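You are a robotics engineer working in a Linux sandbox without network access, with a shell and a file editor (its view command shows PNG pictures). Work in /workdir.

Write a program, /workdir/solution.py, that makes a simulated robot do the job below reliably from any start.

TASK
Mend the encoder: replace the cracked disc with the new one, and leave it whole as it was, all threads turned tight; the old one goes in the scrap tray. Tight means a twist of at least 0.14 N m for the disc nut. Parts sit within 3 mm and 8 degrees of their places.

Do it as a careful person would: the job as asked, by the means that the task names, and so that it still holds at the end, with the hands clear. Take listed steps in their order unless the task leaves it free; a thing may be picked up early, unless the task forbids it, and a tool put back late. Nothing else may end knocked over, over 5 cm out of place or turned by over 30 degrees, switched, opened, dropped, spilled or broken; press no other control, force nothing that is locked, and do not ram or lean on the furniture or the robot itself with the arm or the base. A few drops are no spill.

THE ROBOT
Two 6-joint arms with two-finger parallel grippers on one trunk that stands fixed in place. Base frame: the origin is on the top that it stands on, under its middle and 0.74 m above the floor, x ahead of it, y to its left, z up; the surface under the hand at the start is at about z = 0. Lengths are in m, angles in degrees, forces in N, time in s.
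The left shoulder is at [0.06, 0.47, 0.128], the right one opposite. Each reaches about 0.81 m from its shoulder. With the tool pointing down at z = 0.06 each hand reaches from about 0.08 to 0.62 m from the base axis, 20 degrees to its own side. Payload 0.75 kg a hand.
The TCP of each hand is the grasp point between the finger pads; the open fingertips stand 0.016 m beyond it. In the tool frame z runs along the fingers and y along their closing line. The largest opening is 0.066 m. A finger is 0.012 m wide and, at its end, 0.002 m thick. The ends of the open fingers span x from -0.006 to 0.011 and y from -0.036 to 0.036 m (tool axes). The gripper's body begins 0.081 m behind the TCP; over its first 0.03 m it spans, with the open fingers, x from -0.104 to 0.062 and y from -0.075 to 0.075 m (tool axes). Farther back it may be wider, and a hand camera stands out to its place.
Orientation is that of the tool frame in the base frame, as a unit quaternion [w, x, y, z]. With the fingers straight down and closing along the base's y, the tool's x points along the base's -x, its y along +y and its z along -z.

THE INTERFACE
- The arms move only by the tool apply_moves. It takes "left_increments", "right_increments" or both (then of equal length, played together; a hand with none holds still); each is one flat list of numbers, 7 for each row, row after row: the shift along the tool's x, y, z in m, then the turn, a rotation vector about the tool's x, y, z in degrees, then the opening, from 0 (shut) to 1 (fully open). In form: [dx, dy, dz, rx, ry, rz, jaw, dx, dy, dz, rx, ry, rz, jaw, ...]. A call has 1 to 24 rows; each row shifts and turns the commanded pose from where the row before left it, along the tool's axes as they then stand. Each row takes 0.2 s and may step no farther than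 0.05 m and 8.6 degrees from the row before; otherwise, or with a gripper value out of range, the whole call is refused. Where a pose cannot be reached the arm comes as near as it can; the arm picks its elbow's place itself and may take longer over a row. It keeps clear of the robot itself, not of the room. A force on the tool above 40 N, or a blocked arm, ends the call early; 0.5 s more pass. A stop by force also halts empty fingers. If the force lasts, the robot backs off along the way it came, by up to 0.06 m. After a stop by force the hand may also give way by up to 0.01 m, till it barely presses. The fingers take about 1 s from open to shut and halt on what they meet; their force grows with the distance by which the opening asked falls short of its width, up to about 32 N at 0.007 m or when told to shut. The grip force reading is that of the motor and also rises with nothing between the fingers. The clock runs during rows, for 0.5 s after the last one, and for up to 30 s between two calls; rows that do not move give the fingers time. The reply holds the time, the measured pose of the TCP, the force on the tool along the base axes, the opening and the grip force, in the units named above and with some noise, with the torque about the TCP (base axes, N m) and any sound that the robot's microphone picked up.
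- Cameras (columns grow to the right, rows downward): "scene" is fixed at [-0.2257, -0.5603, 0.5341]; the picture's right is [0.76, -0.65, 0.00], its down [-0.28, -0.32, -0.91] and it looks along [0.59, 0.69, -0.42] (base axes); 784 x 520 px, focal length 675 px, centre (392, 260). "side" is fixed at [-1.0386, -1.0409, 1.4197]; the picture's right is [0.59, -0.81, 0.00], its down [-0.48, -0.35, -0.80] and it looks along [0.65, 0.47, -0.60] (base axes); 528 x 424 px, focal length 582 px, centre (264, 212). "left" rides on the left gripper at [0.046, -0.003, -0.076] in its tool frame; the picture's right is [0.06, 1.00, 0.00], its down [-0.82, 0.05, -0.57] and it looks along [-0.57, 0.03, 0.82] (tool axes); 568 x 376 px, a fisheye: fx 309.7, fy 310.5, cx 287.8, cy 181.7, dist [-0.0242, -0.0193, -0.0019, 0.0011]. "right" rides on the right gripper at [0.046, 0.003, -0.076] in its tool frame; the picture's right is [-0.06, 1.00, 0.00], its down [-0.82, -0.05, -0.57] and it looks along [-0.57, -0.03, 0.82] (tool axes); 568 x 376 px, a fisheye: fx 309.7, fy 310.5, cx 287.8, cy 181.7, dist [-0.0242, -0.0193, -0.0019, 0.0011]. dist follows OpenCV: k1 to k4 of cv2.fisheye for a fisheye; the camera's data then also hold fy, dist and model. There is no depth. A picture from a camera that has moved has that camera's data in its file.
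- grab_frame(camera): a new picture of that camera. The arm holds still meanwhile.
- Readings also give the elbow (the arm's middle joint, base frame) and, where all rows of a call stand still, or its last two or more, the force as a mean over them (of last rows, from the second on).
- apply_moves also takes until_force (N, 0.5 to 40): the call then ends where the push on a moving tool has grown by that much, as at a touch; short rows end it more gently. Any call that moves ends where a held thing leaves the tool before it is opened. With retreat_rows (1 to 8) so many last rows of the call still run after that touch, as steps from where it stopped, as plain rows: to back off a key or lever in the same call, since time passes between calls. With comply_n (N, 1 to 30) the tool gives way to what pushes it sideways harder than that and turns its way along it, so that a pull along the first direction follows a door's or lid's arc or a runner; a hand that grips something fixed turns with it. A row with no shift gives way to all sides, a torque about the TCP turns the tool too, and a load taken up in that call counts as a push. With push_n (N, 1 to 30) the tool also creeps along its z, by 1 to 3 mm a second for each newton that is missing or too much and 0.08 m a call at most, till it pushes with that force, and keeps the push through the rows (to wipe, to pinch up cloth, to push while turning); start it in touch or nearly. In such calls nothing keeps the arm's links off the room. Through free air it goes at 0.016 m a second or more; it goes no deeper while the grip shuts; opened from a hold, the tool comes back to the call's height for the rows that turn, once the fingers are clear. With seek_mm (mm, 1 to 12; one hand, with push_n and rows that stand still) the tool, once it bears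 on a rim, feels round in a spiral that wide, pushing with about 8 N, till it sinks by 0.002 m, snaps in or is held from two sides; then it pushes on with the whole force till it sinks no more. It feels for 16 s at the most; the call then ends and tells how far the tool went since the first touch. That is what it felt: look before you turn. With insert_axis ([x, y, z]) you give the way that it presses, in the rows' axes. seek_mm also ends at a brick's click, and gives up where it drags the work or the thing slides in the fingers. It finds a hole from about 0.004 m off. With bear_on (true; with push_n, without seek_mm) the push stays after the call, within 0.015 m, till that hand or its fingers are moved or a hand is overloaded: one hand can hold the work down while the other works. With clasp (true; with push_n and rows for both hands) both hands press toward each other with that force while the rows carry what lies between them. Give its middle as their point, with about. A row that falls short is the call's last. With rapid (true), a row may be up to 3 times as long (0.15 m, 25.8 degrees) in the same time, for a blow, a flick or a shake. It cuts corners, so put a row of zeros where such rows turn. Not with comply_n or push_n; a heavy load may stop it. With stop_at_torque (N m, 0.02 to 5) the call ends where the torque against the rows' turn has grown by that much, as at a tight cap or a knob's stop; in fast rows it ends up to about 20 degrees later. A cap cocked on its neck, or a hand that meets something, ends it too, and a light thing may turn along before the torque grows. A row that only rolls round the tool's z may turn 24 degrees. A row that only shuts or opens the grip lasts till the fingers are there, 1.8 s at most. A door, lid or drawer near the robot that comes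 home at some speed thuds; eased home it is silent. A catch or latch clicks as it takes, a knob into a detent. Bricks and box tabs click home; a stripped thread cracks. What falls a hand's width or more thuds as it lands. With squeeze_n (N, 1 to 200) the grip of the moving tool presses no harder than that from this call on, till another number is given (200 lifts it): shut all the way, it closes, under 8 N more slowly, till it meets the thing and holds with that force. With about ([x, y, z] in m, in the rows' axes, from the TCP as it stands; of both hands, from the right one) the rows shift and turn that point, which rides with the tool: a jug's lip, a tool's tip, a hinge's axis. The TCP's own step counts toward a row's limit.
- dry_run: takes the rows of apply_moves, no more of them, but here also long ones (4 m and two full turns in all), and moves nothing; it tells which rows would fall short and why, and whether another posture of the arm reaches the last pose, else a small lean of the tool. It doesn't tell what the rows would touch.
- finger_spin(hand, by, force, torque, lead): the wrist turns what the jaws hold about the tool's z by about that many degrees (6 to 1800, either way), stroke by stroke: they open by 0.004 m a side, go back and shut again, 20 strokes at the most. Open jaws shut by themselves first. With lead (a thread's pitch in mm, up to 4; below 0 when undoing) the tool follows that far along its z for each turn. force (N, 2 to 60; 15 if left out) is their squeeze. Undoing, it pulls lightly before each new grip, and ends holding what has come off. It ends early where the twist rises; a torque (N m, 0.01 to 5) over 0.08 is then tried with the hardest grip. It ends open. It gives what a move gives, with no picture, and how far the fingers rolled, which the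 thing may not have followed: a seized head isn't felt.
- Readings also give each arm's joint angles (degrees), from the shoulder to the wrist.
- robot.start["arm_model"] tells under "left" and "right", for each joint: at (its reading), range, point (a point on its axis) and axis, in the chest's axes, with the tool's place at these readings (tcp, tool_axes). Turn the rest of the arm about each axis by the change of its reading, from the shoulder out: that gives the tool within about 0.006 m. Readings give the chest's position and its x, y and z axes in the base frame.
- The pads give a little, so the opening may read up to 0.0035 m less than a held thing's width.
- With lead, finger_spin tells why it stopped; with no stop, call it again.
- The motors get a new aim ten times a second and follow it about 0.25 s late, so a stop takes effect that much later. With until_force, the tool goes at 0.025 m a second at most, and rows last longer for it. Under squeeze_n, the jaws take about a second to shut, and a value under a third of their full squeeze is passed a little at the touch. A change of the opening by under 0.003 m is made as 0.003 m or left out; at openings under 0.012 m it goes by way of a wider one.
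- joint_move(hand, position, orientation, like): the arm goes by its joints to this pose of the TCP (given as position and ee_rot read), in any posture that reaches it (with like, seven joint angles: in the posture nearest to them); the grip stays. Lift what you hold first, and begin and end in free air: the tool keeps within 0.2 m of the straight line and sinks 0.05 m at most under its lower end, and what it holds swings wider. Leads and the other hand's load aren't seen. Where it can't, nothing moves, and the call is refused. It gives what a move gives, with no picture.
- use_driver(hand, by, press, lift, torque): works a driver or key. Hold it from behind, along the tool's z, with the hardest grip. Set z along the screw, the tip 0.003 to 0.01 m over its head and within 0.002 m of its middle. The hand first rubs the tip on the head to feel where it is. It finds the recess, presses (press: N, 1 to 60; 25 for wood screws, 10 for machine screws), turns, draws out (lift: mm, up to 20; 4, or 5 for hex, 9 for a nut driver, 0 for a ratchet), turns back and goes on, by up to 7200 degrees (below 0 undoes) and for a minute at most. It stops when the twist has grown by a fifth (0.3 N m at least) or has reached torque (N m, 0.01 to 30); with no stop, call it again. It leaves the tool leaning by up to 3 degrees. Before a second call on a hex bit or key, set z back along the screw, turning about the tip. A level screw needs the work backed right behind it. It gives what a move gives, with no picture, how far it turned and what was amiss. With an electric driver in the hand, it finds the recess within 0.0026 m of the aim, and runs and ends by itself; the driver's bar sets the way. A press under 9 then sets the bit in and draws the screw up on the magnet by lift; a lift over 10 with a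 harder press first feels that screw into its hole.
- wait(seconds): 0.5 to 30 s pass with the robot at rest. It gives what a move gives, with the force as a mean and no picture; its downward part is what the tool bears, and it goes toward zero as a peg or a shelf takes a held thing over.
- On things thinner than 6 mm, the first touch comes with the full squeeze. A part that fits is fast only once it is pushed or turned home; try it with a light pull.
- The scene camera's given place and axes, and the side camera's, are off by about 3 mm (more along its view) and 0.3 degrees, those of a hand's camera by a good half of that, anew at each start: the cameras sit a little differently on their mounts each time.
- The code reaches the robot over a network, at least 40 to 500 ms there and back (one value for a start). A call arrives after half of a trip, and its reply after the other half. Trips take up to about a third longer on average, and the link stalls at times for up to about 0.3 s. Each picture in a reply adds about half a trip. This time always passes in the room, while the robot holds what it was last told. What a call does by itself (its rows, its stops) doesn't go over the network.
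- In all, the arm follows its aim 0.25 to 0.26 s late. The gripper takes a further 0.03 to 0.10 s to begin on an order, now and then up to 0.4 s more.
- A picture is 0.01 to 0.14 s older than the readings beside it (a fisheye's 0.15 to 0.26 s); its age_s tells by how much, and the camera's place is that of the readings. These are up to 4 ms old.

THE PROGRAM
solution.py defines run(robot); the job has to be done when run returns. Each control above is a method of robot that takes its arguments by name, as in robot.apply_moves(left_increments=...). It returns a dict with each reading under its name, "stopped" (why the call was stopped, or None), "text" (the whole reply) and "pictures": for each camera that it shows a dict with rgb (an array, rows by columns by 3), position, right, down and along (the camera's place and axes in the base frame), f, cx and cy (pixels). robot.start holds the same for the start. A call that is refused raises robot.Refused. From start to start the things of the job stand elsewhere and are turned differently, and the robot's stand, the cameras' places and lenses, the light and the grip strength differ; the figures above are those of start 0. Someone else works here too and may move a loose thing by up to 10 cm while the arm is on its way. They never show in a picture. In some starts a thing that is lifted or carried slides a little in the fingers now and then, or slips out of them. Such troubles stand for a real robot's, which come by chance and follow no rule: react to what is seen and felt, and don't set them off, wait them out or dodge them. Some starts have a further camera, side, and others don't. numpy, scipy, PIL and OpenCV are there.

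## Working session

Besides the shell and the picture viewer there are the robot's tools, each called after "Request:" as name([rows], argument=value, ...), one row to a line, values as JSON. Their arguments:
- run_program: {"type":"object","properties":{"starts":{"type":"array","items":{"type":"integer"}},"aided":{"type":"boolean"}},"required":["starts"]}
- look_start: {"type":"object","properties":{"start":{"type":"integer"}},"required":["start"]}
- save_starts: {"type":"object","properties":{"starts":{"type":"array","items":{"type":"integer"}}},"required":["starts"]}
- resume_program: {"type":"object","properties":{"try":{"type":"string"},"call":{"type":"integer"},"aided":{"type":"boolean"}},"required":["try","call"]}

Start 0 reads:
clock: 0.0
left_position: [0.2754, 0.0919, 0.2906]
left_ee_rot: [-0.003, 0.001, 1.0, 0.006]
left_wrist_force: [-0.4, -0.8, 0.1]
left_wrist_torque: [0.0, -0.03, -0.02]
left_finger_gap: 0.0659
left_grasp_force: 0.0
left_joint angles: [60.3, 19.1, 0.0, 51.7, 0.0, 109.9, 60.2]
left_elbow: [0.136, 0.3358, 0.392]
right_position: [0.2925, -0.2, 0.2922]
right_ee_rot: [-0.003, -0.001, 1.0, -0.005]
right_wrist_force: [-0.1, 0.9, -0.9]
right_wrist_torque: [0.05, 0.0, 0.01]
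right_finger_gap: 0.0659
right_grasp_force: 0.1
right_joint angles: [49.3, 1.2, 0.0, 76.3, -0.1, 103.2, 49.2]
right_elbow: [0.103, -0.42, 0.4271]
chest position: [-0.0001, -0.0, 0.128]
chest axes: [[1.0, 0.0, 0.0], [0.0, 1.0, 0.0], [0.0, 0.0, 1.0]]
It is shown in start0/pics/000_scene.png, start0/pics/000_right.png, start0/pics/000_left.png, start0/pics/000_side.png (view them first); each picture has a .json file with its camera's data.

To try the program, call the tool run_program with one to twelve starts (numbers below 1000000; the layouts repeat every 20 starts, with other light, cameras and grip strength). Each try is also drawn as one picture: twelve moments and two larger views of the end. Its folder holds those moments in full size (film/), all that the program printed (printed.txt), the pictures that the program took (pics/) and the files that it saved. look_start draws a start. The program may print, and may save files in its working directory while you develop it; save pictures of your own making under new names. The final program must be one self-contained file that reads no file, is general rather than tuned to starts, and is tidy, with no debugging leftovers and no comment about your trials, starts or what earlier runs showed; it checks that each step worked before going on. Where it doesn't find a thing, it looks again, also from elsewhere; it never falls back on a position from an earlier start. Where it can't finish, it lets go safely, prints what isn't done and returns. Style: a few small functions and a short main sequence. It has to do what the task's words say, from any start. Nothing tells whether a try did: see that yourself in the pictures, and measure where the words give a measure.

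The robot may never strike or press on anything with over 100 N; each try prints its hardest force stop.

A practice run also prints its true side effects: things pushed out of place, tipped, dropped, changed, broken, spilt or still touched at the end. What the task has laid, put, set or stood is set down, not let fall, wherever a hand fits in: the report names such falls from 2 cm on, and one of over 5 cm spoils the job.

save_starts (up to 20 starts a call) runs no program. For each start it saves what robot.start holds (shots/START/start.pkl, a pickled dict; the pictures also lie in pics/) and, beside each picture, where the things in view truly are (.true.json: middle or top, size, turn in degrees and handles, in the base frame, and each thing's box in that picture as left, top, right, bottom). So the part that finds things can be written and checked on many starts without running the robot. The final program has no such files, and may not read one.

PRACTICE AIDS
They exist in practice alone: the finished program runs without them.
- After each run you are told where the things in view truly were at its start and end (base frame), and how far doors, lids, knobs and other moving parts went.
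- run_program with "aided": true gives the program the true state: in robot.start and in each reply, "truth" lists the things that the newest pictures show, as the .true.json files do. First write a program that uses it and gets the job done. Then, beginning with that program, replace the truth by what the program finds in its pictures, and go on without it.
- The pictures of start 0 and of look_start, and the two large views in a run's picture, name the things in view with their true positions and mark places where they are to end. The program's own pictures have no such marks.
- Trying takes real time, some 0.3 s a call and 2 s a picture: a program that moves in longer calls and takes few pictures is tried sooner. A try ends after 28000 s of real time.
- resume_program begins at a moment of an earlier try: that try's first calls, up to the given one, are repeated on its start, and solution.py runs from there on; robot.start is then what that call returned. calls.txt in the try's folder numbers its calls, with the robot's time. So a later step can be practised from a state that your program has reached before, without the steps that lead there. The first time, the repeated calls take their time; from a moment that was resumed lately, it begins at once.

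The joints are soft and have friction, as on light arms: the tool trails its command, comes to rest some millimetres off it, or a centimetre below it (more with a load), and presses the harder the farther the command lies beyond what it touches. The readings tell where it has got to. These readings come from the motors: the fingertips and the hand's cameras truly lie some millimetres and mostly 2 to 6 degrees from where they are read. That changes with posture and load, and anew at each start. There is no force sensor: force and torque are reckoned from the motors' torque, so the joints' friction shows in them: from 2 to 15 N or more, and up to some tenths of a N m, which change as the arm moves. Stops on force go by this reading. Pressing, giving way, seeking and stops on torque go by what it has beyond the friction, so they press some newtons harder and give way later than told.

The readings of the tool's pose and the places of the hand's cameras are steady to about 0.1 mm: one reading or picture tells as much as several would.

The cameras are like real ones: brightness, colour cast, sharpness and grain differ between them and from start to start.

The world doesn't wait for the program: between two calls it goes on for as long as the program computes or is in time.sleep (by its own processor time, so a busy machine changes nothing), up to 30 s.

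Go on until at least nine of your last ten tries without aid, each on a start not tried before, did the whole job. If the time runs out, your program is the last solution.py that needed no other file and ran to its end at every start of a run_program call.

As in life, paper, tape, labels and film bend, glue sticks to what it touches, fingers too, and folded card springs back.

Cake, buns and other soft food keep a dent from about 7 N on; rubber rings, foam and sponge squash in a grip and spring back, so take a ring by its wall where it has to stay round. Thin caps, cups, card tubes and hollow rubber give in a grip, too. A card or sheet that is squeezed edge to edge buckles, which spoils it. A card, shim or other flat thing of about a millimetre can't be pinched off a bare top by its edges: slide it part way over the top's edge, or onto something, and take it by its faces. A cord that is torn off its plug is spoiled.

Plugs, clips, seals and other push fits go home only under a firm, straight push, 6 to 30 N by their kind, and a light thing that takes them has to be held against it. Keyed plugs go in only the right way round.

```bash
cd /workdir; ls -laR . | head -50; cat start0/pics/*.json; nproc; free -g; python3 --version
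```

```text
.:
total 16
drwxr-xr-x  4 agent agent 4096 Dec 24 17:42 .
drwxr-xr-x 22 root  root  4096 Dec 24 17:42 ..
drwxr-xr-x  2 agent agent 4096 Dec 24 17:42 pics
drwxr-xr-x  3 agent agent 4096 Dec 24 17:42 start0

./pics:
total 8
drwxr-xr-x 2 agent agent 4096 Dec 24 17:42 .
drwxr-xr-x 4 agent agent 4096 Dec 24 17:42 ..

./start0:
total 12
drwxr-xr-x 3 agent agent 4096 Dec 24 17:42 .
drwxr-xr-x 4 agent agent 4096 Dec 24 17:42 ..
drwxr-xr-x 2 agent agent 4096 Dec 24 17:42 pics

./start0/pics:
total 1484
drwxr-xr-x 2 agent agent   4096 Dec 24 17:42 .
drwxr-xr-x 3 agent agent   4096 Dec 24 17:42 ..
-rw-r--r-- 1 agent agent    275 Jan  1  1970 000_left.json
-rw-r--r-- 1 agent agent 321285 Jan  1  1970 000_left.png
-rw-r--r-- 1 agent agent    275 Jan  1  1970 000_right.json
-rw-r--r-- 1 agent agent 302271 Jan  1  1970 000_right.png
-rw-r--r-- 1 agent agent    199 Jan  1  1970 000_scene.json
-rw-r--r-- 1 agent agent 507437 Jan  1  1970 000_scene.png
-rw-r--r-- 1 agent agent    200 Jan  1  1970 000_side.json
-rw-r--r-- 1 agent agent 357790 Jan  1  1970 000_side.png
{"position": [0.2284, 0.0884, 0.3674], "right": [-0.0565, 0.9983, 0.0126], "down": [0.8194, 0.0391, 0.572], "along": [0.5706, 0.0427, -0.8201], "f": 309.7, "cx": 287.8, "cy": 181.7, "fy": 310.5, "dist": [-0.0242, -0.0193, -0.0019, 0.0011], "model": "fisheye", "age_s": 0.184}{"position": [0.2467, -0.1965, 0.3678], "right": [0.06, 0.9981, -0.0094], "down": [0.8192, -0.0438, 0.5719], "along": [0.5705, -0.042, -0.8203], "f": 309.7, "cx": 287.8, "cy": 181.7, "fy": 310.5, "dist": [-0.0242, -0.0193, -0.0019, 0.0011], "model": "fisheye", "age_s": 0.22}{"position": [-0.2257, -0.5603, 0.5341], "right": [0.7601, -0.6499, 0.0], "down": [-0.276, -0.3228, -0.9053], "along": [0.5883, 0.6881, -0.4248], "f": 674.8, "cx": 392.0, "cy":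 260.0, "age_s": 0.113}{"position": [-1.0386, -1.0409, 1.4197], "right": [0.5925, -0.8055, 0.0], "down": [-0.4824, -0.3548, -0.8009], "along": [0.6451, 0.4745, -0.5988], "f": 582.5, "cx": 264.0, "cy": 212.0, "age_s": 0.083}2
               total        used        free      shared  buff/cache   available
Mem:               3           0           3           0           0           3
Swap:              0           0           0
Python 3.13.15
```

View /workdir/start0/pics/000_scene.png

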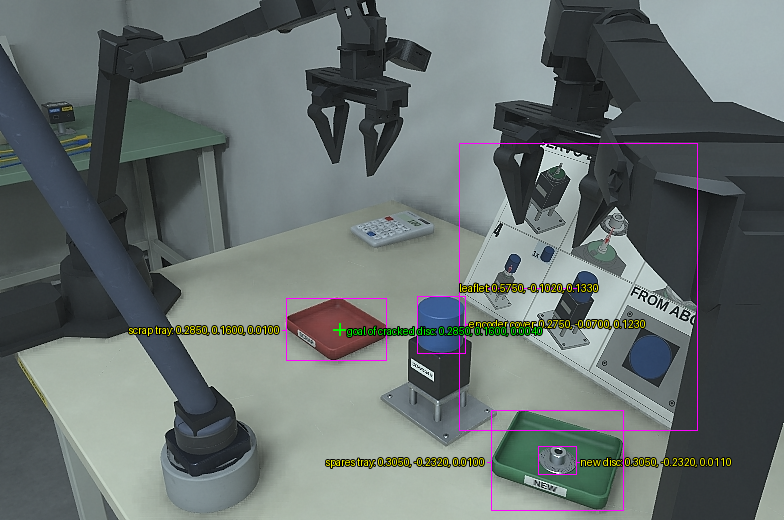

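View /workdir/start0/pics/000_right.png

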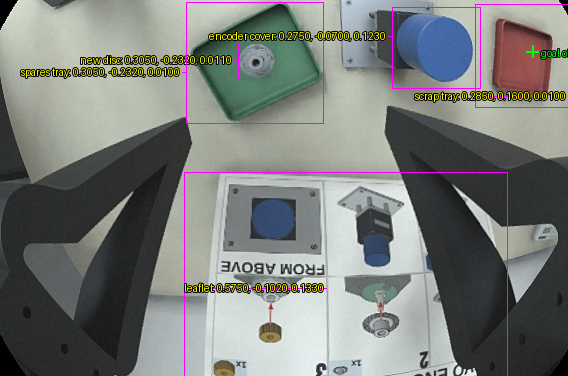

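View /workdir/start0/pics/000_left.png

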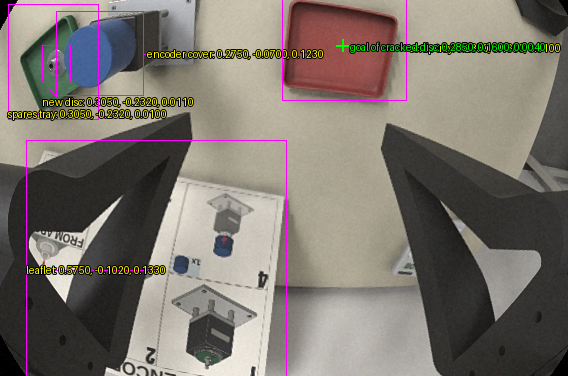

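View /workdir/start0/pics/000_side.png

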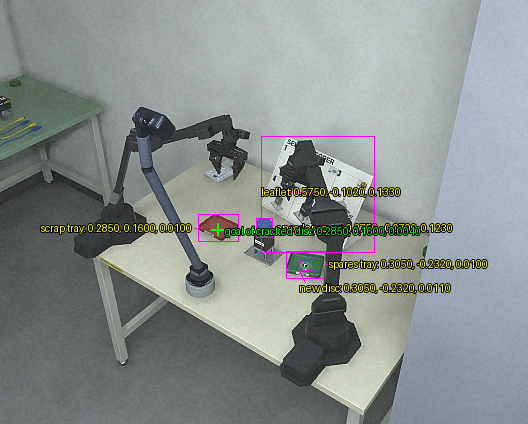

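Request:
save_starts(starts=[0,1,2,3,4,5,6,7,8,9,10,11,12,13,14,15,16,17,18,19])

```text
shots/0: start.pkl, pics/000_scene.true.json, pics/000_right.true.json, pics/000_left.true.json, pics/000_side.true.json
shots/1: start.pkl, pics/000_scene.true.json, pics/000_right.true.json, pics/000_left.true.json, pics/000_side.true.json
shots/2: start.pkl, pics/000_scene.true.json, pics/000_right.true.json, pics/000_left.true.json, pics/000_side.true.json
shots/3: start.pkl, pics/000_scene.true.json, pics/000_right.true.json, pics/000_left.true.json, pics/000_side.true.json
shots/4: start.pkl, pics/000_scene.true.json, pics/000_right.true.json, pics/000_left.true.json, pics/000_side.true.json
shots/5: start.pkl, pics/000_scene.true.json, pics/000_right.true.json, pics/000_left.true.json, pics/000_side.true.json
shots/6: start.pkl, pics/000_scene.true.json, pics/000_right.true.json, pics/000_left.true.json, pics/000_side.true.json
shots/7: start.pkl, pics/000_scene.true.json, pics/000_right.true.json, pics/000_left.true.json, pics/000_side.true.json
shots/8: start.pkl, pics/000_scene.true.json, pics/000_right.true.json, pics/000_left.true.json, pics/000_side.true.json
shots/9: start.pkl, pics/000_scene.true.json, pics/000_right.true.json, pics/000_left.true.json, pics/000_side.true.json
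shots/10: start.pkl, pics/000_scene.true.json, pics/000_right.true.json, pics/000_left.true.json, pics/000_side.true.json
shots/11: start.pkl, pics/000_scene.true.json, pics/000_right.true.json, pics/000_left.true.json, pics/000_side.true.json
shots/12: start.pkl, pics/000_scene.true.json, pics/000_right.true.json, pics/000_left.true.json, pics/000_side.true.json
shots/13: start.pkl, pics/000_scene.true.json, pics/000_right.true.json, pics/000_left.true.json, pics/000_side.true.json
shots/14: start.pkl, pics/000_scene.true.json, pics/000_right.true.json, pics/000_left.true.json, pics/000_side.true.json
shots/15: start.pkl, pics/000_scene.true.json, pics/000_right.true.json, pics/000_left.true.json, pics/000_side.true.json
shots/16: start.pkl, pics/000_scene.true.json, pics/000_right.true.json, pics/000_left.true.json, pics/000_side.true.json
shots/17: start.pkl, pics/000_scene.true.json, pics/000_right.true.json, pics/000_left.true.json, pics/000_side.true.json
shots/18: start.pkl, pics/000_scene.true.json, pics/000_right.true.json, pics/000_left.true.json, pics/000_side.true.json
shots/19: start.pkl, pics/000_scene.true.json, pics/000_right.true.json, pics/000_left.true.json, pics/000_side.true.json
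```

```bash
cd /workdir; ls -R shots/0; cat shots/0/pics/000_scene.true.json; echo; python3 -c "
import pickle
d=pickle.load(open('shots/0/start.pkl','rb'))
for k,v in d.items():
    if k!='pictures': print(k, ':', v)
for k,v in d['pictures'].items(): print(k,{a:(b if a!='rgb' else b.shape) for a,b in v.items()})
"; pip list 2>/dev/null
```

```text
shots/0:
pics
start.pkl

shots/0/pics:
000_left.json
000_left.png
000_left.true.json
000_right.json
000_right.png
000_right.true.json
000_scene.json
000_scene.png
000_scene.true.json
000_side.json
000_side.png
000_side.true.json
{"time_s": 0.0, "things": [{"name": "new disc", "centre": [0.305, -0.232, 0.011], "size": [0.042, 0.042, 0.014], "yaw": -68.0, "tilt": 0, "foot_top_z": [0.004, 0.018], "box": [538, 446, 576, 474]}, {"name": "encoder cover", "centre": [0.275, -0.07, 0.123], "size": [0.055, 0.055, 0.046], "yaw": -90.0, "tilt": 0, "foot_top_z": [0.1, 0.146], "box": [417, 296, 465, 353]}, {"name": "scrap", "top": [0.285, 0.16, 0.004], "size": [0.119, 0.099], "yaw": -90.0}, {"name": "spares tray", "centre": [0.305, -0.232, 0.01], "size": [0.125, 0.105, 0.02], "yaw": -68.0, "tilt": 0, "foot_top_z": [0.0, 0.02], "box": [491, 410, 623, 510]}, {"name": "scrap tray", "centre": [0.285, 0.16, 0.01], "size": [0.125, 0.105, 0.02], "yaw": -90.0, "tilt": 0, "foot_top_z": [0.0, 0.02], "box": [286, 298, 386, 360]}, {"name": "leaflet", "centre": [0.575, -0.102, 0.133], "size": [0.42, 0.193, 0.265], "yaw": -97.0, "tilt": 0, "foot_top_z": [0.0, 0.265], "box": [459, 143, 697, 430]}]}
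stopped : None
text : clock: 0.0
left_position: [0.2754, 0.0919, 0.2906]
left_ee_rot: [-0.003, 0.001, 1.0, 0.006]
left_wrist_force: [-0.4, -0.8, 0.1]
left_wrist_torque: [0.0, -0.03, -0.02]
left_finger_gap: 0.0659
left_grasp_force: 0.0
left_joint angles: [60.3, 19.1, 0.0, 51.7, 0.0, 109.9, 60.2]
left_elbow: [0.136, 0.3358, 0.392]
right_position: [0.2925, -0.2, 0.2922]
right_ee_rot: [-0.003, -0.001, 1.0, -0.005]
right_wrist_force: [-0.1, 0.9, -0.9]
right_wrist_torque: [0.05, 0.0, 0.01]
right_finger_gap: 0.0659
right_grasp_force: 0.1
right_joint angles: [49.3, 1.2, 0.0, 76.3, -0.1, 103.2, 49.2]
right_elbow: [0.103, -0.42, 0.4271]
chest position: [-0.0001, -0.0, 0.128]
chest axes: [[1.0, 0.0, 0.0], [0.0, 1.0, 0.0], [0.0, 0.0, 1.0]]
clock : 0.0
left_position : [0.2754, 0.0919, 0.2906]
left_ee_rot : [-0.003, 0.001, 1.0, 0.006]
left_wrist_force : [-0.4, -0.8, 0.1]
left_wrist_torque : [0.0, -0.03, -0.02]
left_finger_gap : 0.0659
left_grasp_force : 0.0
left_joint angles : [60.3, 19.1, 0.0, 51.7, 0.0, 109.9, 60.2]
left_elbow : [0.136, 0.3358, 0.392]
right_position : [0.2925, -0.2, 0.2922]
right_ee_rot : [-0.003, -0.001, 1.0, -0.005]
right_wrist_force : [-0.1, 0.9, -0.9]
right_wrist_torque : [0.05, 0.0, 0.01]
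right_finger_gap : 0.0659
right_grasp_force : 0.1
right_joint angles : [49.3, 1.2, 0.0, 76.3, -0.1, 103.2, 49.2]
right_elbow : [0.103, -0.42, 0.4271]
chest position : [-0.0001, -0.0, 0.128]
chest axes : [[1.0, 0.0, 0.0], [0.0, 1.0, 0.0], [0.0, 0.0, 1.0]]
arm_model : {'left': {'at': [60.34, 19.1, 0.0, 51.75, -0.01, 109.92, 60.21], 'range': [[-175.0, 175.0], [-104.0, 70.0], [0.0, 0.0], [2.0, 178.0], [-175.0, 175.0], [-105.0, 126.0], [-175.0, 175.0]], 'point': [[0.06, 0.47, -0.048], [0.06, 0.47, 0.0], [0.06, 0.47, 0.0], [0.1364, 0.3358, 0.264], [0.2299, 0.1716, 0.3296], [0.2767, 0.0895, 0.3625], [0.276, 0.0908, 0.2577]], 'axis': [[0.0, 0.0, -1.0], [0.869, 0.4949, 0.0], [0.0, 0.0, 0.0], [0.869, 0.4949, 0.0], [-0.4675, 0.8209, -0.3281], [0.8689, 0.4949, 0.0001], [0.0066, -0.0117, 0.9999]], 'slides': [False, False, False, False, False, False, False], 'tcp': [0.2754, 0.0919, 0.1627], 'tool_axes': [[-1.0, 0.0014, 0.0058], [0.0015, 0.9999, 0.0117], [-0.0058, 0.0117, -0.9999]]}, 'right': {'at': [49.32, 1.16, 0.0, 76.33, -0.09, 103.18, 49.17], 'range': [[-175.0, 175.0], [-104.0, 70.0], [0.0, 0.0], [2.0, 178.0], [-175.0, 175.0], [-105.0, 126.0], [-175.0, 175.0]], 'point': [[0.06, -0.47, -0.048], [0.06, -0.47, 0.0], [0.06, -0.47, 0.0], [0.1028, -0.4203, 0.2988], [0.23, -0.2722, 0.3421], [0.2937, -0.1982, 0.3638], [0.293, -0.1992, 0.2591]], 'axis': [[0.0, 0.0, 1.0], [-0.7583, 0.6519, 0.0], [0.0, 0.0, 0.0], [-0.7583, 0.6519, 0.0], [0.6364, 0.7403, 0.2168], [-0.7581, 0.6521, -0.0016], [-0.0064, -0.0098, -0.9999]], 'slides': [False, False, False, False, False, False, False], 'tcp': [0.2925, -0.2001, 0.1641], 'tool_axes': [[-1.0, -0.0014, 0.0056], [-0.0014, 1.0, -0.0098], [-0.0056, -0.0098, -0.9999]]}}
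scene {'position': array([-0.2257, -0.5603,  0.5341]), 'right': array([ 0.7601, -0.6499,  0.    ]), 'down': array([-0.276 , -0.3228, -0.9053]), 'along': array([ 0.5883,  0.6881, -0.4248]), 'f': 674.8, 'cx': 392.0, 'cy': 260.0, 'age_s': 0.113, 'rgb': (520, 784, 3)}
right {'position': array([ 0.2467, -0.1965,  0.3678]), 'right': array([ 0.06  ,  0.9981, -0.0094]), 'down': array([ 0.8192, -0.0438,  0.5719]), 'along': array([ 0.5705, -0.042 , -0.8203]), 'f': 309.7, 'cx': 287.8, 'cy': 181.7, 'fy': 310.5, 'dist': array([-0.0242, -0.0193, -0.0019,  0.0011]), 'model': 'fisheye', 'age_s': 0.22, 'rgb': (376, 568, 3)}
left {'position': array([0.2284, 0.0884, 0.3674]), 'right': array([-0.0565,  0.9983,  0.0126]), 'down': array([0.8194, 0.0391, 0.572 ]), 'along': array([ 0.5706,  0.0427, -0.8201]), 'f': 309.7, 'cx': 287.8, 'cy': 181.7, 'fy': 310.5, 'dist': array([-0.0242, -0.0193, -0.0019,  0.0011]), 'model': 'fisheye', 'age_s': 0.184, 'rgb': (376, 568, 3)}
side {'position': array([-1.0386, -1.0409,  1.4197]), 'right': array([ 0.5925, -0.8055,  0.    ]), 'down': array([-0.4824, -0.3548, -0.8009]), 'along': array([ 0.6451,  0.4745, -0.5988]), 'f': 582.5, 'cx': 264.0, 'cy': 212.0, 'age_s': 0.083, 'rgb': (424, 528, 3)}
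```

```bash
cd /workdir; python3 -c "
import pickle, json, numpy as np
from PIL import Image
for s in range(20):
    d=pickle.load(open(f'shots/{s}/start.pkl','rb'))
    T={}
    for c in d['pictures']:
        for t in json.load(open(f'shots/{s}/pics/000_{c}.true.json'))['things']: T[t['name']]=t
    print(s, list(d['pictures']), d['left_position'], d['right_position'], d['chest position'], np.round(d['pictures']['scene']['position'],2))
    for n,t in T.items():
        if n!='scrap': print('    ',n,t.get('centre'),t.get('size'),t.get('yaw'))
ims=[pickle.load(open(f'shots/{s}/start.pkl','rb'))['pictures']['scene']['rgb'] for s in range(20)]
for k in range(0,20,10):
    W=Image.new('RGB',(784*3*2//3,520*4*2//3))
    for i,im in enumerate(ims[k:k+10]):
        W.paste(Image.fromarray(im).resize((784*2//3,520*2//3)),((i%3)*(784*2//3),(i//3)*(520*2//3)))
    W.save(f'/tmp/sc{k}.png')
"
```

```text
0 ['scene', 'right', 'left', 'side'] [0.2754, 0.0919, 0.2906] [0.2925, -0.2, 0.2922] [-0.0001, -0.0, 0.128] [-0.23 -0.56  0.53]
     new disc [0.305, -0.232, 0.011] [0.042, 0.042, 0.014] -68.0
     encoder cover [0.275, -0.07, 0.123] [0.055, 0.055, 0.046] -90.0
     spares tray [0.305, -0.232, 0.01] [0.125, 0.105, 0.02] -68.0
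     scrap tray [0.285, 0.16, 0.01] [0.125, 0.105, 0.02] -90.0
     leaflet [0.575, -0.102, 0.133] [0.42, 0.193, 0.265] -97.0
1 ['scene', 'right', 'left', 'side'] [0.2711, 0.1044, 0.2906] [0.3132, -0.1655, 0.2909] [0.0, -0.0001, 0.128] [-0.24 -0.58  0.5 ]
     new disc [0.247, -0.22, 0.011] [0.042, 0.042, 0.014] -74.0
     encoder cover [0.275, -0.02, 0.123] [0.055, 0.055, 0.046] -90.0
     leaflet [0.488, -0.064, 0.133] [0.42, 0.193, 0.265] -95.0
     spares tray [0.247, -0.22, 0.01] [0.125, 0.105, 0.02] -74.0
     scrap tray [0.285, 0.21, 0.01] [0.125, 0.105, 0.02] -90.0
2 ['scene', 'right', 'left', 'side'] [0.3971, 0.4696, 0.2888] [0.3079, -0.2836, 0.2928] [0.0, -0.0001, 0.128] [-0.44  0.7   0.38]
     new disc [0.203, -0.306, 0.011] [0.042, 0.042, 0.014] -63.0
     encoder cover [0.275, -0.07, 0.123] [0.055, 0.055, 0.046] -90.0
     spares tray [0.203, -0.306, 0.01] [0.125, 0.105, 0.02] -63.0
     calculator [0.605, 0.4, 0.01] [0.1, 0.145, 0.02] -99.0
     scrap tray [0.285, 0.16, 0.01] [0.125, 0.105, 0.02] -90.0
     leaflet [0.546, 0.028, 0.133] [0.42, 0.193, 0.265] -71.0
3 ['scene', 'right', 'left', 'side'] [0.3162, 0.1607, 0.2913] [0.2845, -0.0587, 0.2905] [-0.0, 0.0, 0.1279] [-0.59 -0.76  0.5 ]
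     new disc [0.174, -0.188, 0.011] [0.042, 0.042, 0.014] -106.0
     encoder cover [0.225, 0.03, 0.123] [0.055, 0.055, 0.046] -90.0
     leaflet [0.472, 0.035, 0.133] [0.42, 0.193, 0.265] -99.0
     scrap tray [0.235, 0.26, 0.01] [0.125, 0.105, 0.02] -90.0
     spares tray [0.174, -0.188, 0.01] [0.125, 0.105, 0.02] -106.0
4 ['scene', 'right', 'left', 'side'] [0.2803, 0.0778, 0.2908] [0.3039, -0.1828, 0.2918] [-0.0, 0.0001, 0.1279] [-0.19 -0.61  0.48]
     new disc [0.32, -0.241, 0.011] [0.042, 0.042, 0.014] -82.0
     encoder cover [0.275, -0.02, 0.123] [0.055, 0.055, 0.046] -90.0
     spares tray [0.32, -0.241, 0.01] [0.125, 0.105, 0.02] -82.0
     scrap tray [0.285, 0.21, 0.01] [0.125, 0.105, 0.02] -90.0
     leaflet [0.566, 0.019, 0.133] [0.42, 0.193, 0.265] -96.0
5 ['scene', 'right', 'left', 'side'] [0.3971, 0.4695, 0.291] [0.3016, -0.187, 0.2916] [0.0, 0.0001, 0.1281] [-0.3   0.82  0.46]
     new disc [0.233, -0.268, 0.011] [0.042, 0.042, 0.014] -117.0
     encoder cover [0.275, -0.07, 0.123] [0.055, 0.055, 0.046] -90.0
     spares tray [0.233, -0.268, 0.01] [0.125, 0.105, 0.02] -117.0
     leaflet [0.571, -0.192, 0.133] [0.42, 0.193, 0.265] -85.0
     calculator [0.605, 0.4, 0.01] [0.1, 0.145, 0.02] -99.0
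     scrap tray [0.285, 0.16, 0.01] [0.125, 0.105, 0.02] -90.0
6 ['scene', 'right', 'left', 'side'] [0.3263, 0.2623, 0.2927] [0.3008, -0.4699, 0.326] [-0.0, -0.0002, 0.1279] [0.17 0.86 0.37]
     new disc [0.165, -0.063, 0.011] [0.042, 0.042, 0.014] -68.0
     encoder cover [0.275, 0.03, 0.123] [0.055, 0.055, 0.046] -90.0
     scrap tray [0.285, 0.26, 0.01] [0.125, 0.105, 0.02] -90.0
     leaflet [0.53, 0.122, 0.133] [0.42, 0.193, 0.265] -110.0
7 ['scene', 'right', 'left', 'side'] [0.2691, 0.1098, 0.291] [0.2767, -0.0882, 0.291] [0.0001, 0.0002, 0.128] [-0.33 -0.59  0.4 ]
     new disc [0.165, -0.154, 0.011] [0.042, 0.042, 0.014] -113.0
     encoder cover [0.275, -0.02, 0.123] [0.055, 0.055, 0.046] -90.0
     scrap tray [0.285, 0.21, 0.01] [0.125, 0.105, 0.02] -90.0
     spares tray [0.165, -0.154, 0.01] [0.125, 0.105, 0.02] -113.0
     leaflet [0.53, -0.055, 0.133] [0.42, 0.193, 0.265] -95.0
8 ['scene', 'right', 'left', 'side'] [0.2856, 0.21, 0.2925] [0.2873, -0.0435, 0.2898] [-0.0001, -0.0001, 0.128] [-0.29  0.62  0.45]
     new disc [0.277, -0.141, 0.011] [0.042, 0.042, 0.014] -76.0
     encoder cover [0.225, 0.03, 0.123] [0.055, 0.055, 0.046] -90.0
     scrap tray [0.235, 0.26, 0.01] [0.125, 0.105, 0.02] -90.0
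     spares tray [0.277, -0.141, 0.01] [0.125, 0.105, 0.02] -76.0
     leaflet [0.503, 0.084, 0.133] [0.42, 0.193, 0.265] -79.0
9 ['scene', 'right', 'left', 'side'] [0.2826, 0.0648, 0.2906] [0.3069, -0.1771, 0.2919] [0.0001, -0.0, 0.128] [ 0.6  -0.74  0.41]
     new disc [0.346, -0.281, 0.011] [0.042, 0.042, 0.014] -66.0
     encoder cover [0.275, -0.07, 0.123] [0.055, 0.055, 0.046] -90.0
     scrap tray [0.285, 0.16, 0.01] [0.125, 0.105, 0.02] -90.0
     spares tray [0.346, -0.281, 0.01] [0.125, 0.105, 0.02] -66.0
     leaflet [0.581, -0.006, 0.133] [0.42, 0.193, 0.265] -90.0
10 ['scene', 'right', 'left', 'side'] [0.287, 0.4156, 0.3309] [0.3004, -0.4704, 0.3264] [-0.0, -0.0002, 0.1279] [-0.78  0.68  0.64]
     new disc [0.156, -0.011, 0.011] [0.042, 0.042, 0.014] -78.0
     encoder cover [0.275, 0.08, 0.123] [0.055, 0.055, 0.046] -90.0
     scrap tray [0.285, 0.31, 0.01] [0.125, 0.105, 0.02] -90.0
11 ['scene', 'right', 'left', 'side'] [0.3006, 0.4697, 0.3358] [0.3099, -0.4392, 0.3387] [-0.0, 0.0001, 0.1281] [-0.55  0.72  0.58]
     new disc [0.007, -0.253, 0.011] [0.042, 0.042, 0.014] -53.0
     encoder cover [0.125, -0.07, 0.123] [0.055, 0.055, 0.046] -90.0
     calculator [0.455, 0.4, 0.01] [0.1, 0.145, 0.02] -99.0
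     insulating tape [0.485, -0.57, 0.01] [0.062, 0.062, 0.019] -90.0
12 ['scene', 'right', 'left', 'side'] [0.2663, 0.1161, 0.2914] [0.2689, -0.1092, 0.2908] [0.0, -0.0, 0.128] [-0.51 -0.9   0.44]
     new disc [0.23, -0.189, 0.011] [0.042, 0.042, 0.014] -59.0
     encoder cover [0.225, -0.02, 0.123] [0.055, 0.055, 0.046] -90.0
     spares tray [0.23, -0.189, 0.01] [0.125, 0.105, 0.02] -59.0
     scrap tray [0.235, 0.21, 0.01] [0.125, 0.105, 0.02] -90.0
     leaflet [0.531, -0.082, 0.133] [0.42, 0.193, 0.265] -89.0
13 ['scene', 'right', 'left', 'side'] [0.284, 0.0597, 0.2896] [0.2835, -0.2117, 0.2915] [0.0, 0.0001, 0.128] [-0.7   0.72  0.4 ]
     new disc [0.178, -0.276, 0.011] [0.042, 0.042, 0.014] -80.0
     encoder cover [0.275, -0.07, 0.123] [0.055, 0.055, 0.046] -90.0
     scrap tray [0.285, 0.16, 0.01] [0.125, 0.105, 0.02] -90.0
     spares tray [0.178, -0.276, 0.01] [0.125, 0.105, 0.02] -80.0
     leaflet [0.529, -0.107, 0.133] [0.42, 0.193, 0.265] -83.0
14 ['scene', 'right', 'left', 'side'] [0.3013, 0.1864, 0.2912] [0.2849, -0.0558, 0.2902] [0.0, -0.0, 0.128] [-0.34 -0.59  0.5 ]
     new disc [0.186, -0.105, 0.011] [0.042, 0.042, 0.014] -103.0
     encoder cover [0.275, 0.03, 0.123] [0.055, 0.055, 0.046] -90.0
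     leaflet [0.488, -0.099, 0.133] [0.42, 0.193, 0.265] -92.0
     scrap tray [0.285, 0.26, 0.01] [0.125, 0.105, 0.02] -90.0
     spares tray [0.186, -0.105, 0.01] [0.125, 0.105, 0.02] -103.0
15 ['scene', 'right', 'left', 'side'] [0.2874, 0.0451, 0.2902] [0.2795, -0.2184, 0.2919] [0.0, 0.0001, 0.1282] [-0.59  0.7   0.47]
     new disc [0.301, -0.236, 0.011] [0.042, 0.042, 0.014] -64.0
     encoder cover [0.275, -0.07, 0.123] [0.055, 0.055, 0.046] -90.0
     spares tray [0.301, -0.236, 0.01] [0.125, 0.105, 0.02] -64.0
     scrap tray [0.285, 0.16, 0.01] [0.125, 0.105, 0.02] -90.0
     leaflet [0.581, -0.061, 0.133] [0.42, 0.193, 0.265] -79.0
16 ['scene', 'right', 'left', 'side'] [0.2819, 0.0684, 0.2907] [0.3053, -0.179, 0.2918] [0.0001, -0.0, 0.1279] [-0.28  0.71  0.45]
     new disc [0.188, -0.235, 0.011] [0.042, 0.042, 0.014] -108.0
     encoder cover [0.125, -0.02, 0.123] [0.055, 0.055, 0.046] -90.0
     leaflet [0.413, -0.121, 0.133] [0.42, 0.193, 0.265] -91.0
     spares tray [0.188, -0.235, 0.01] [0.125, 0.105, 0.02] -108.0
     scrap tray [0.135, 0.21, 0.01] [0.125, 0.105, 0.02] -90.0
17 ['scene', 'right', 'left', 'side'] [0.3006, 0.47, 0.3265] [0.2826, -0.2144, 0.3239] [0.0, -0.0, 0.1278] [-0.24 -0.59  0.58]
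     new disc [0.321, -0.267, 0.011] [0.042, 0.042, 0.014] -90.0
     encoder cover [0.225, -0.07, 0.123] [0.055, 0.055, 0.046] -90.0
     spares tray [0.321, -0.267, 0.01] [0.125, 0.105, 0.02] -90.0
     calculator [0.555, 0.4, 0.01] [0.1, 0.145, 0.02] -99.0
     leaflet [0.551, 0.044, 0.133] [0.42, 0.193, 0.265] -87.0
18 ['scene', 'right', 'left', 'side'] [0.3967, 0.4708, 0.2893] [0.289, -0.2057, 0.2922] [-0.0002, 0.0, 0.128] [-0.61  0.99  0.61]
     new disc [0.177, -0.274, 0.011] [0.042, 0.042, 0.014] -87.0
     encoder cover [0.225, -0.07, 0.123] [0.055, 0.055, 0.046] -90.0
     leaflet [0.423, -0.04, 0.133] [0.42, 0.193, 0.265] -92.0
     spares tray [0.177, -0.274, 0.01] [0.125, 0.105, 0.02] -87.0
     calculator [0.555, 0.4, 0.01] [0.1, 0.145, 0.02] -99.0
19 ['scene', 'right', 'left', 'side'] [0.2651, 0.1188, 0.2912] [0.2639, -0.1203, 0.2907] [0.0, 0.0001, 0.1279] [-0.42  0.56  0.43]
     new disc [0.146, -0.138, 0.011] [0.042, 0.042, 0.014] -97.0
     encoder cover [0.275, -0.07, 0.123] [0.055, 0.055, 0.046] -90.0
     scrap tray [0.285, 0.16, 0.01] [0.125, 0.105, 0.02] -90.0
     spares tray [0.146, -0.138, 0.01] [0.125, 0.105, 0.02] -97.0
     leaflet [0.536, -0.054, 0.133] [0.42, 0.193, 0.265] -75.0
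```

View /tmp/sc0.png

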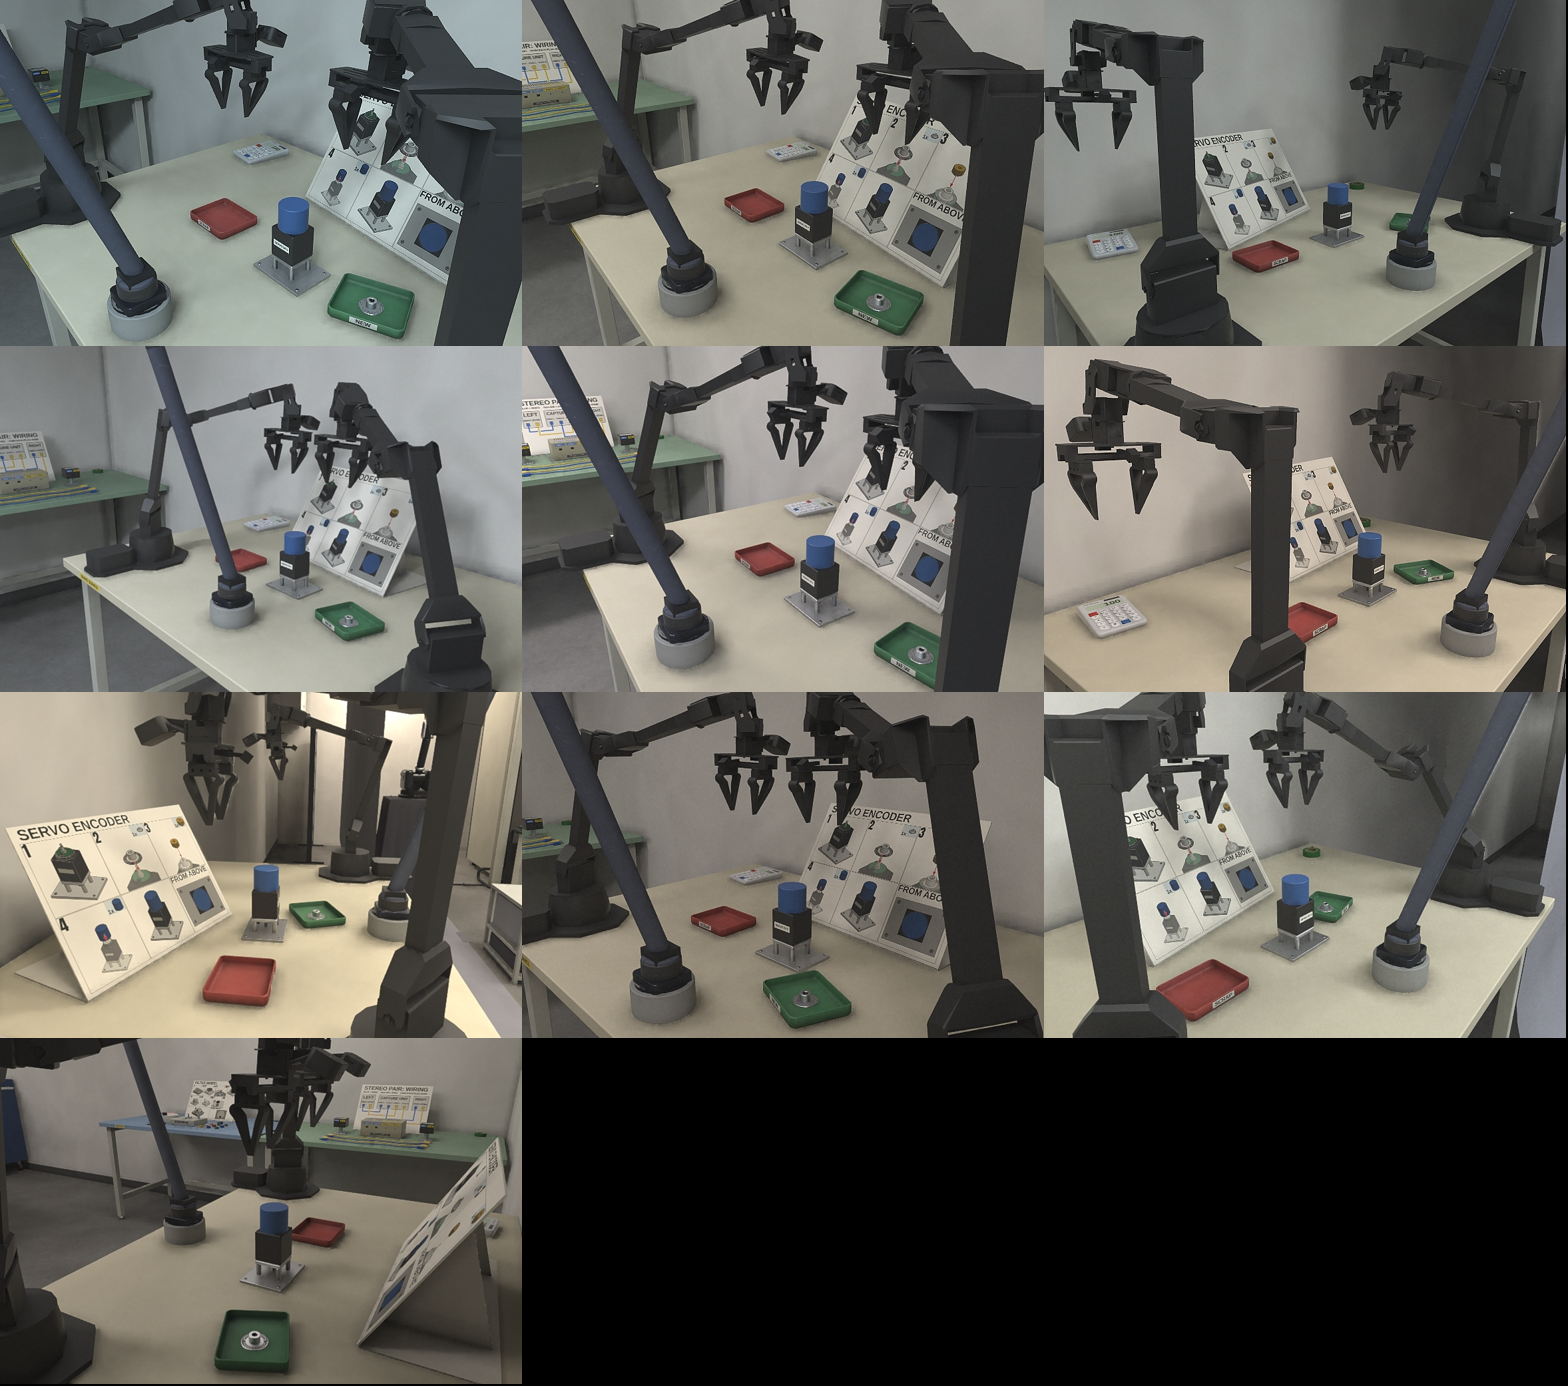

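View /tmp/sc10.png

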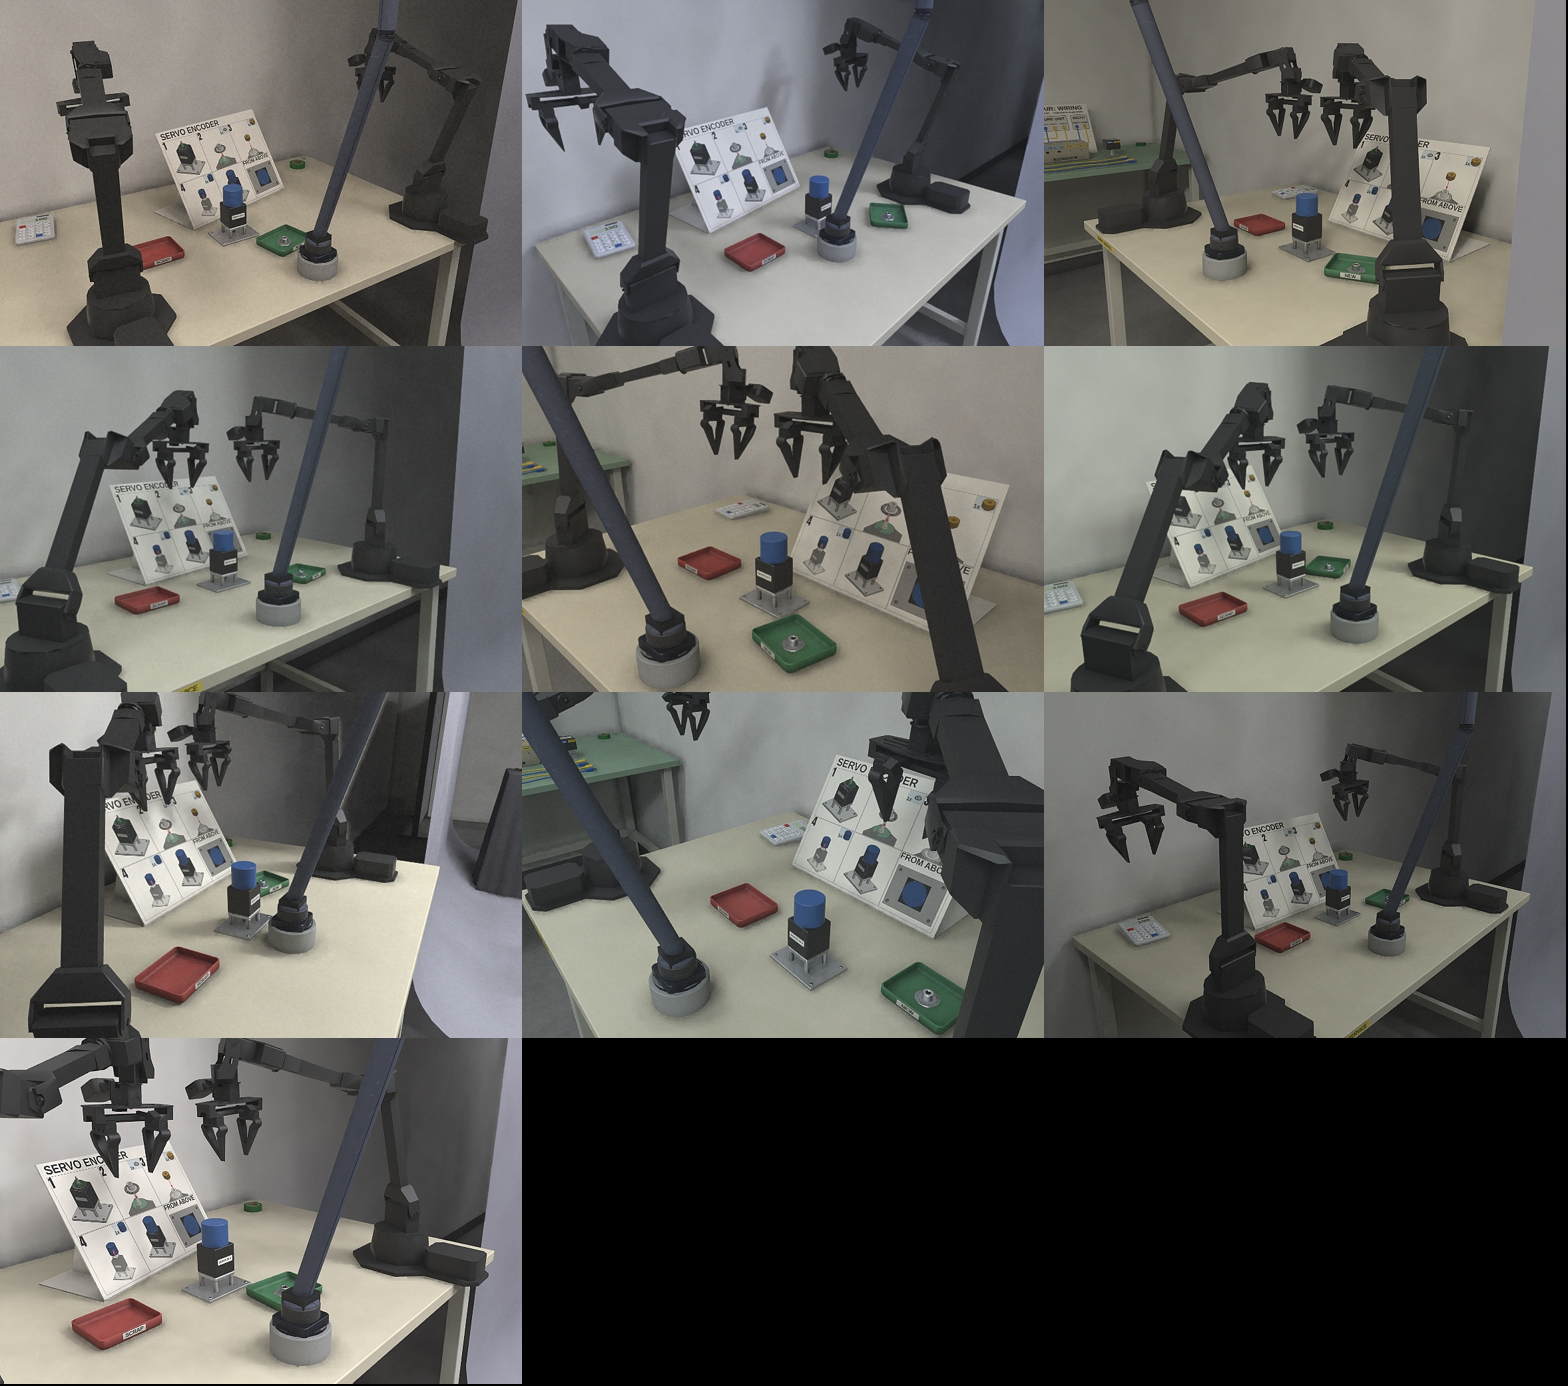

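```bash
cd /workdir; python3 -c "
import pickle, json, numpy as np
from PIL import Image
def P(s,c): return Image.fromarray(pickle.load(open(f'shots/{s}/start.pkl','rb'))['pictures'][c]['rgb'])
W=Image.new('RGB',(1600,1200))
W.paste(P(6,'scene').crop((0,160,360,470)).resize((800,690),Image.LANCZOS),(0,0))
W.paste(P(14,'scene').crop((400,190,740,460)).resize((800,635),Image.LANCZOS),(800,0))
W.paste(P(0,'right').crop((190,170,510,376)).rotate(180).resize((800,515),Image.LANCZOS),(0,690))
W.paste(P(9,'scene').crop((310,400,450,510)).resize((700,550),Image.LANCZOS),(800,640))
W.save('/tmp/a.png')
ims=[P(s,'right') for s in range(20)]
W=Image.new('RGB',(380*4,250*5))
for i,im in enumerate(ims): W.paste(im.resize((380,250)),((i%4)*380,(i//4)*250))
W.save('/tmp/b.png')
"
```

```text
(no output)
```

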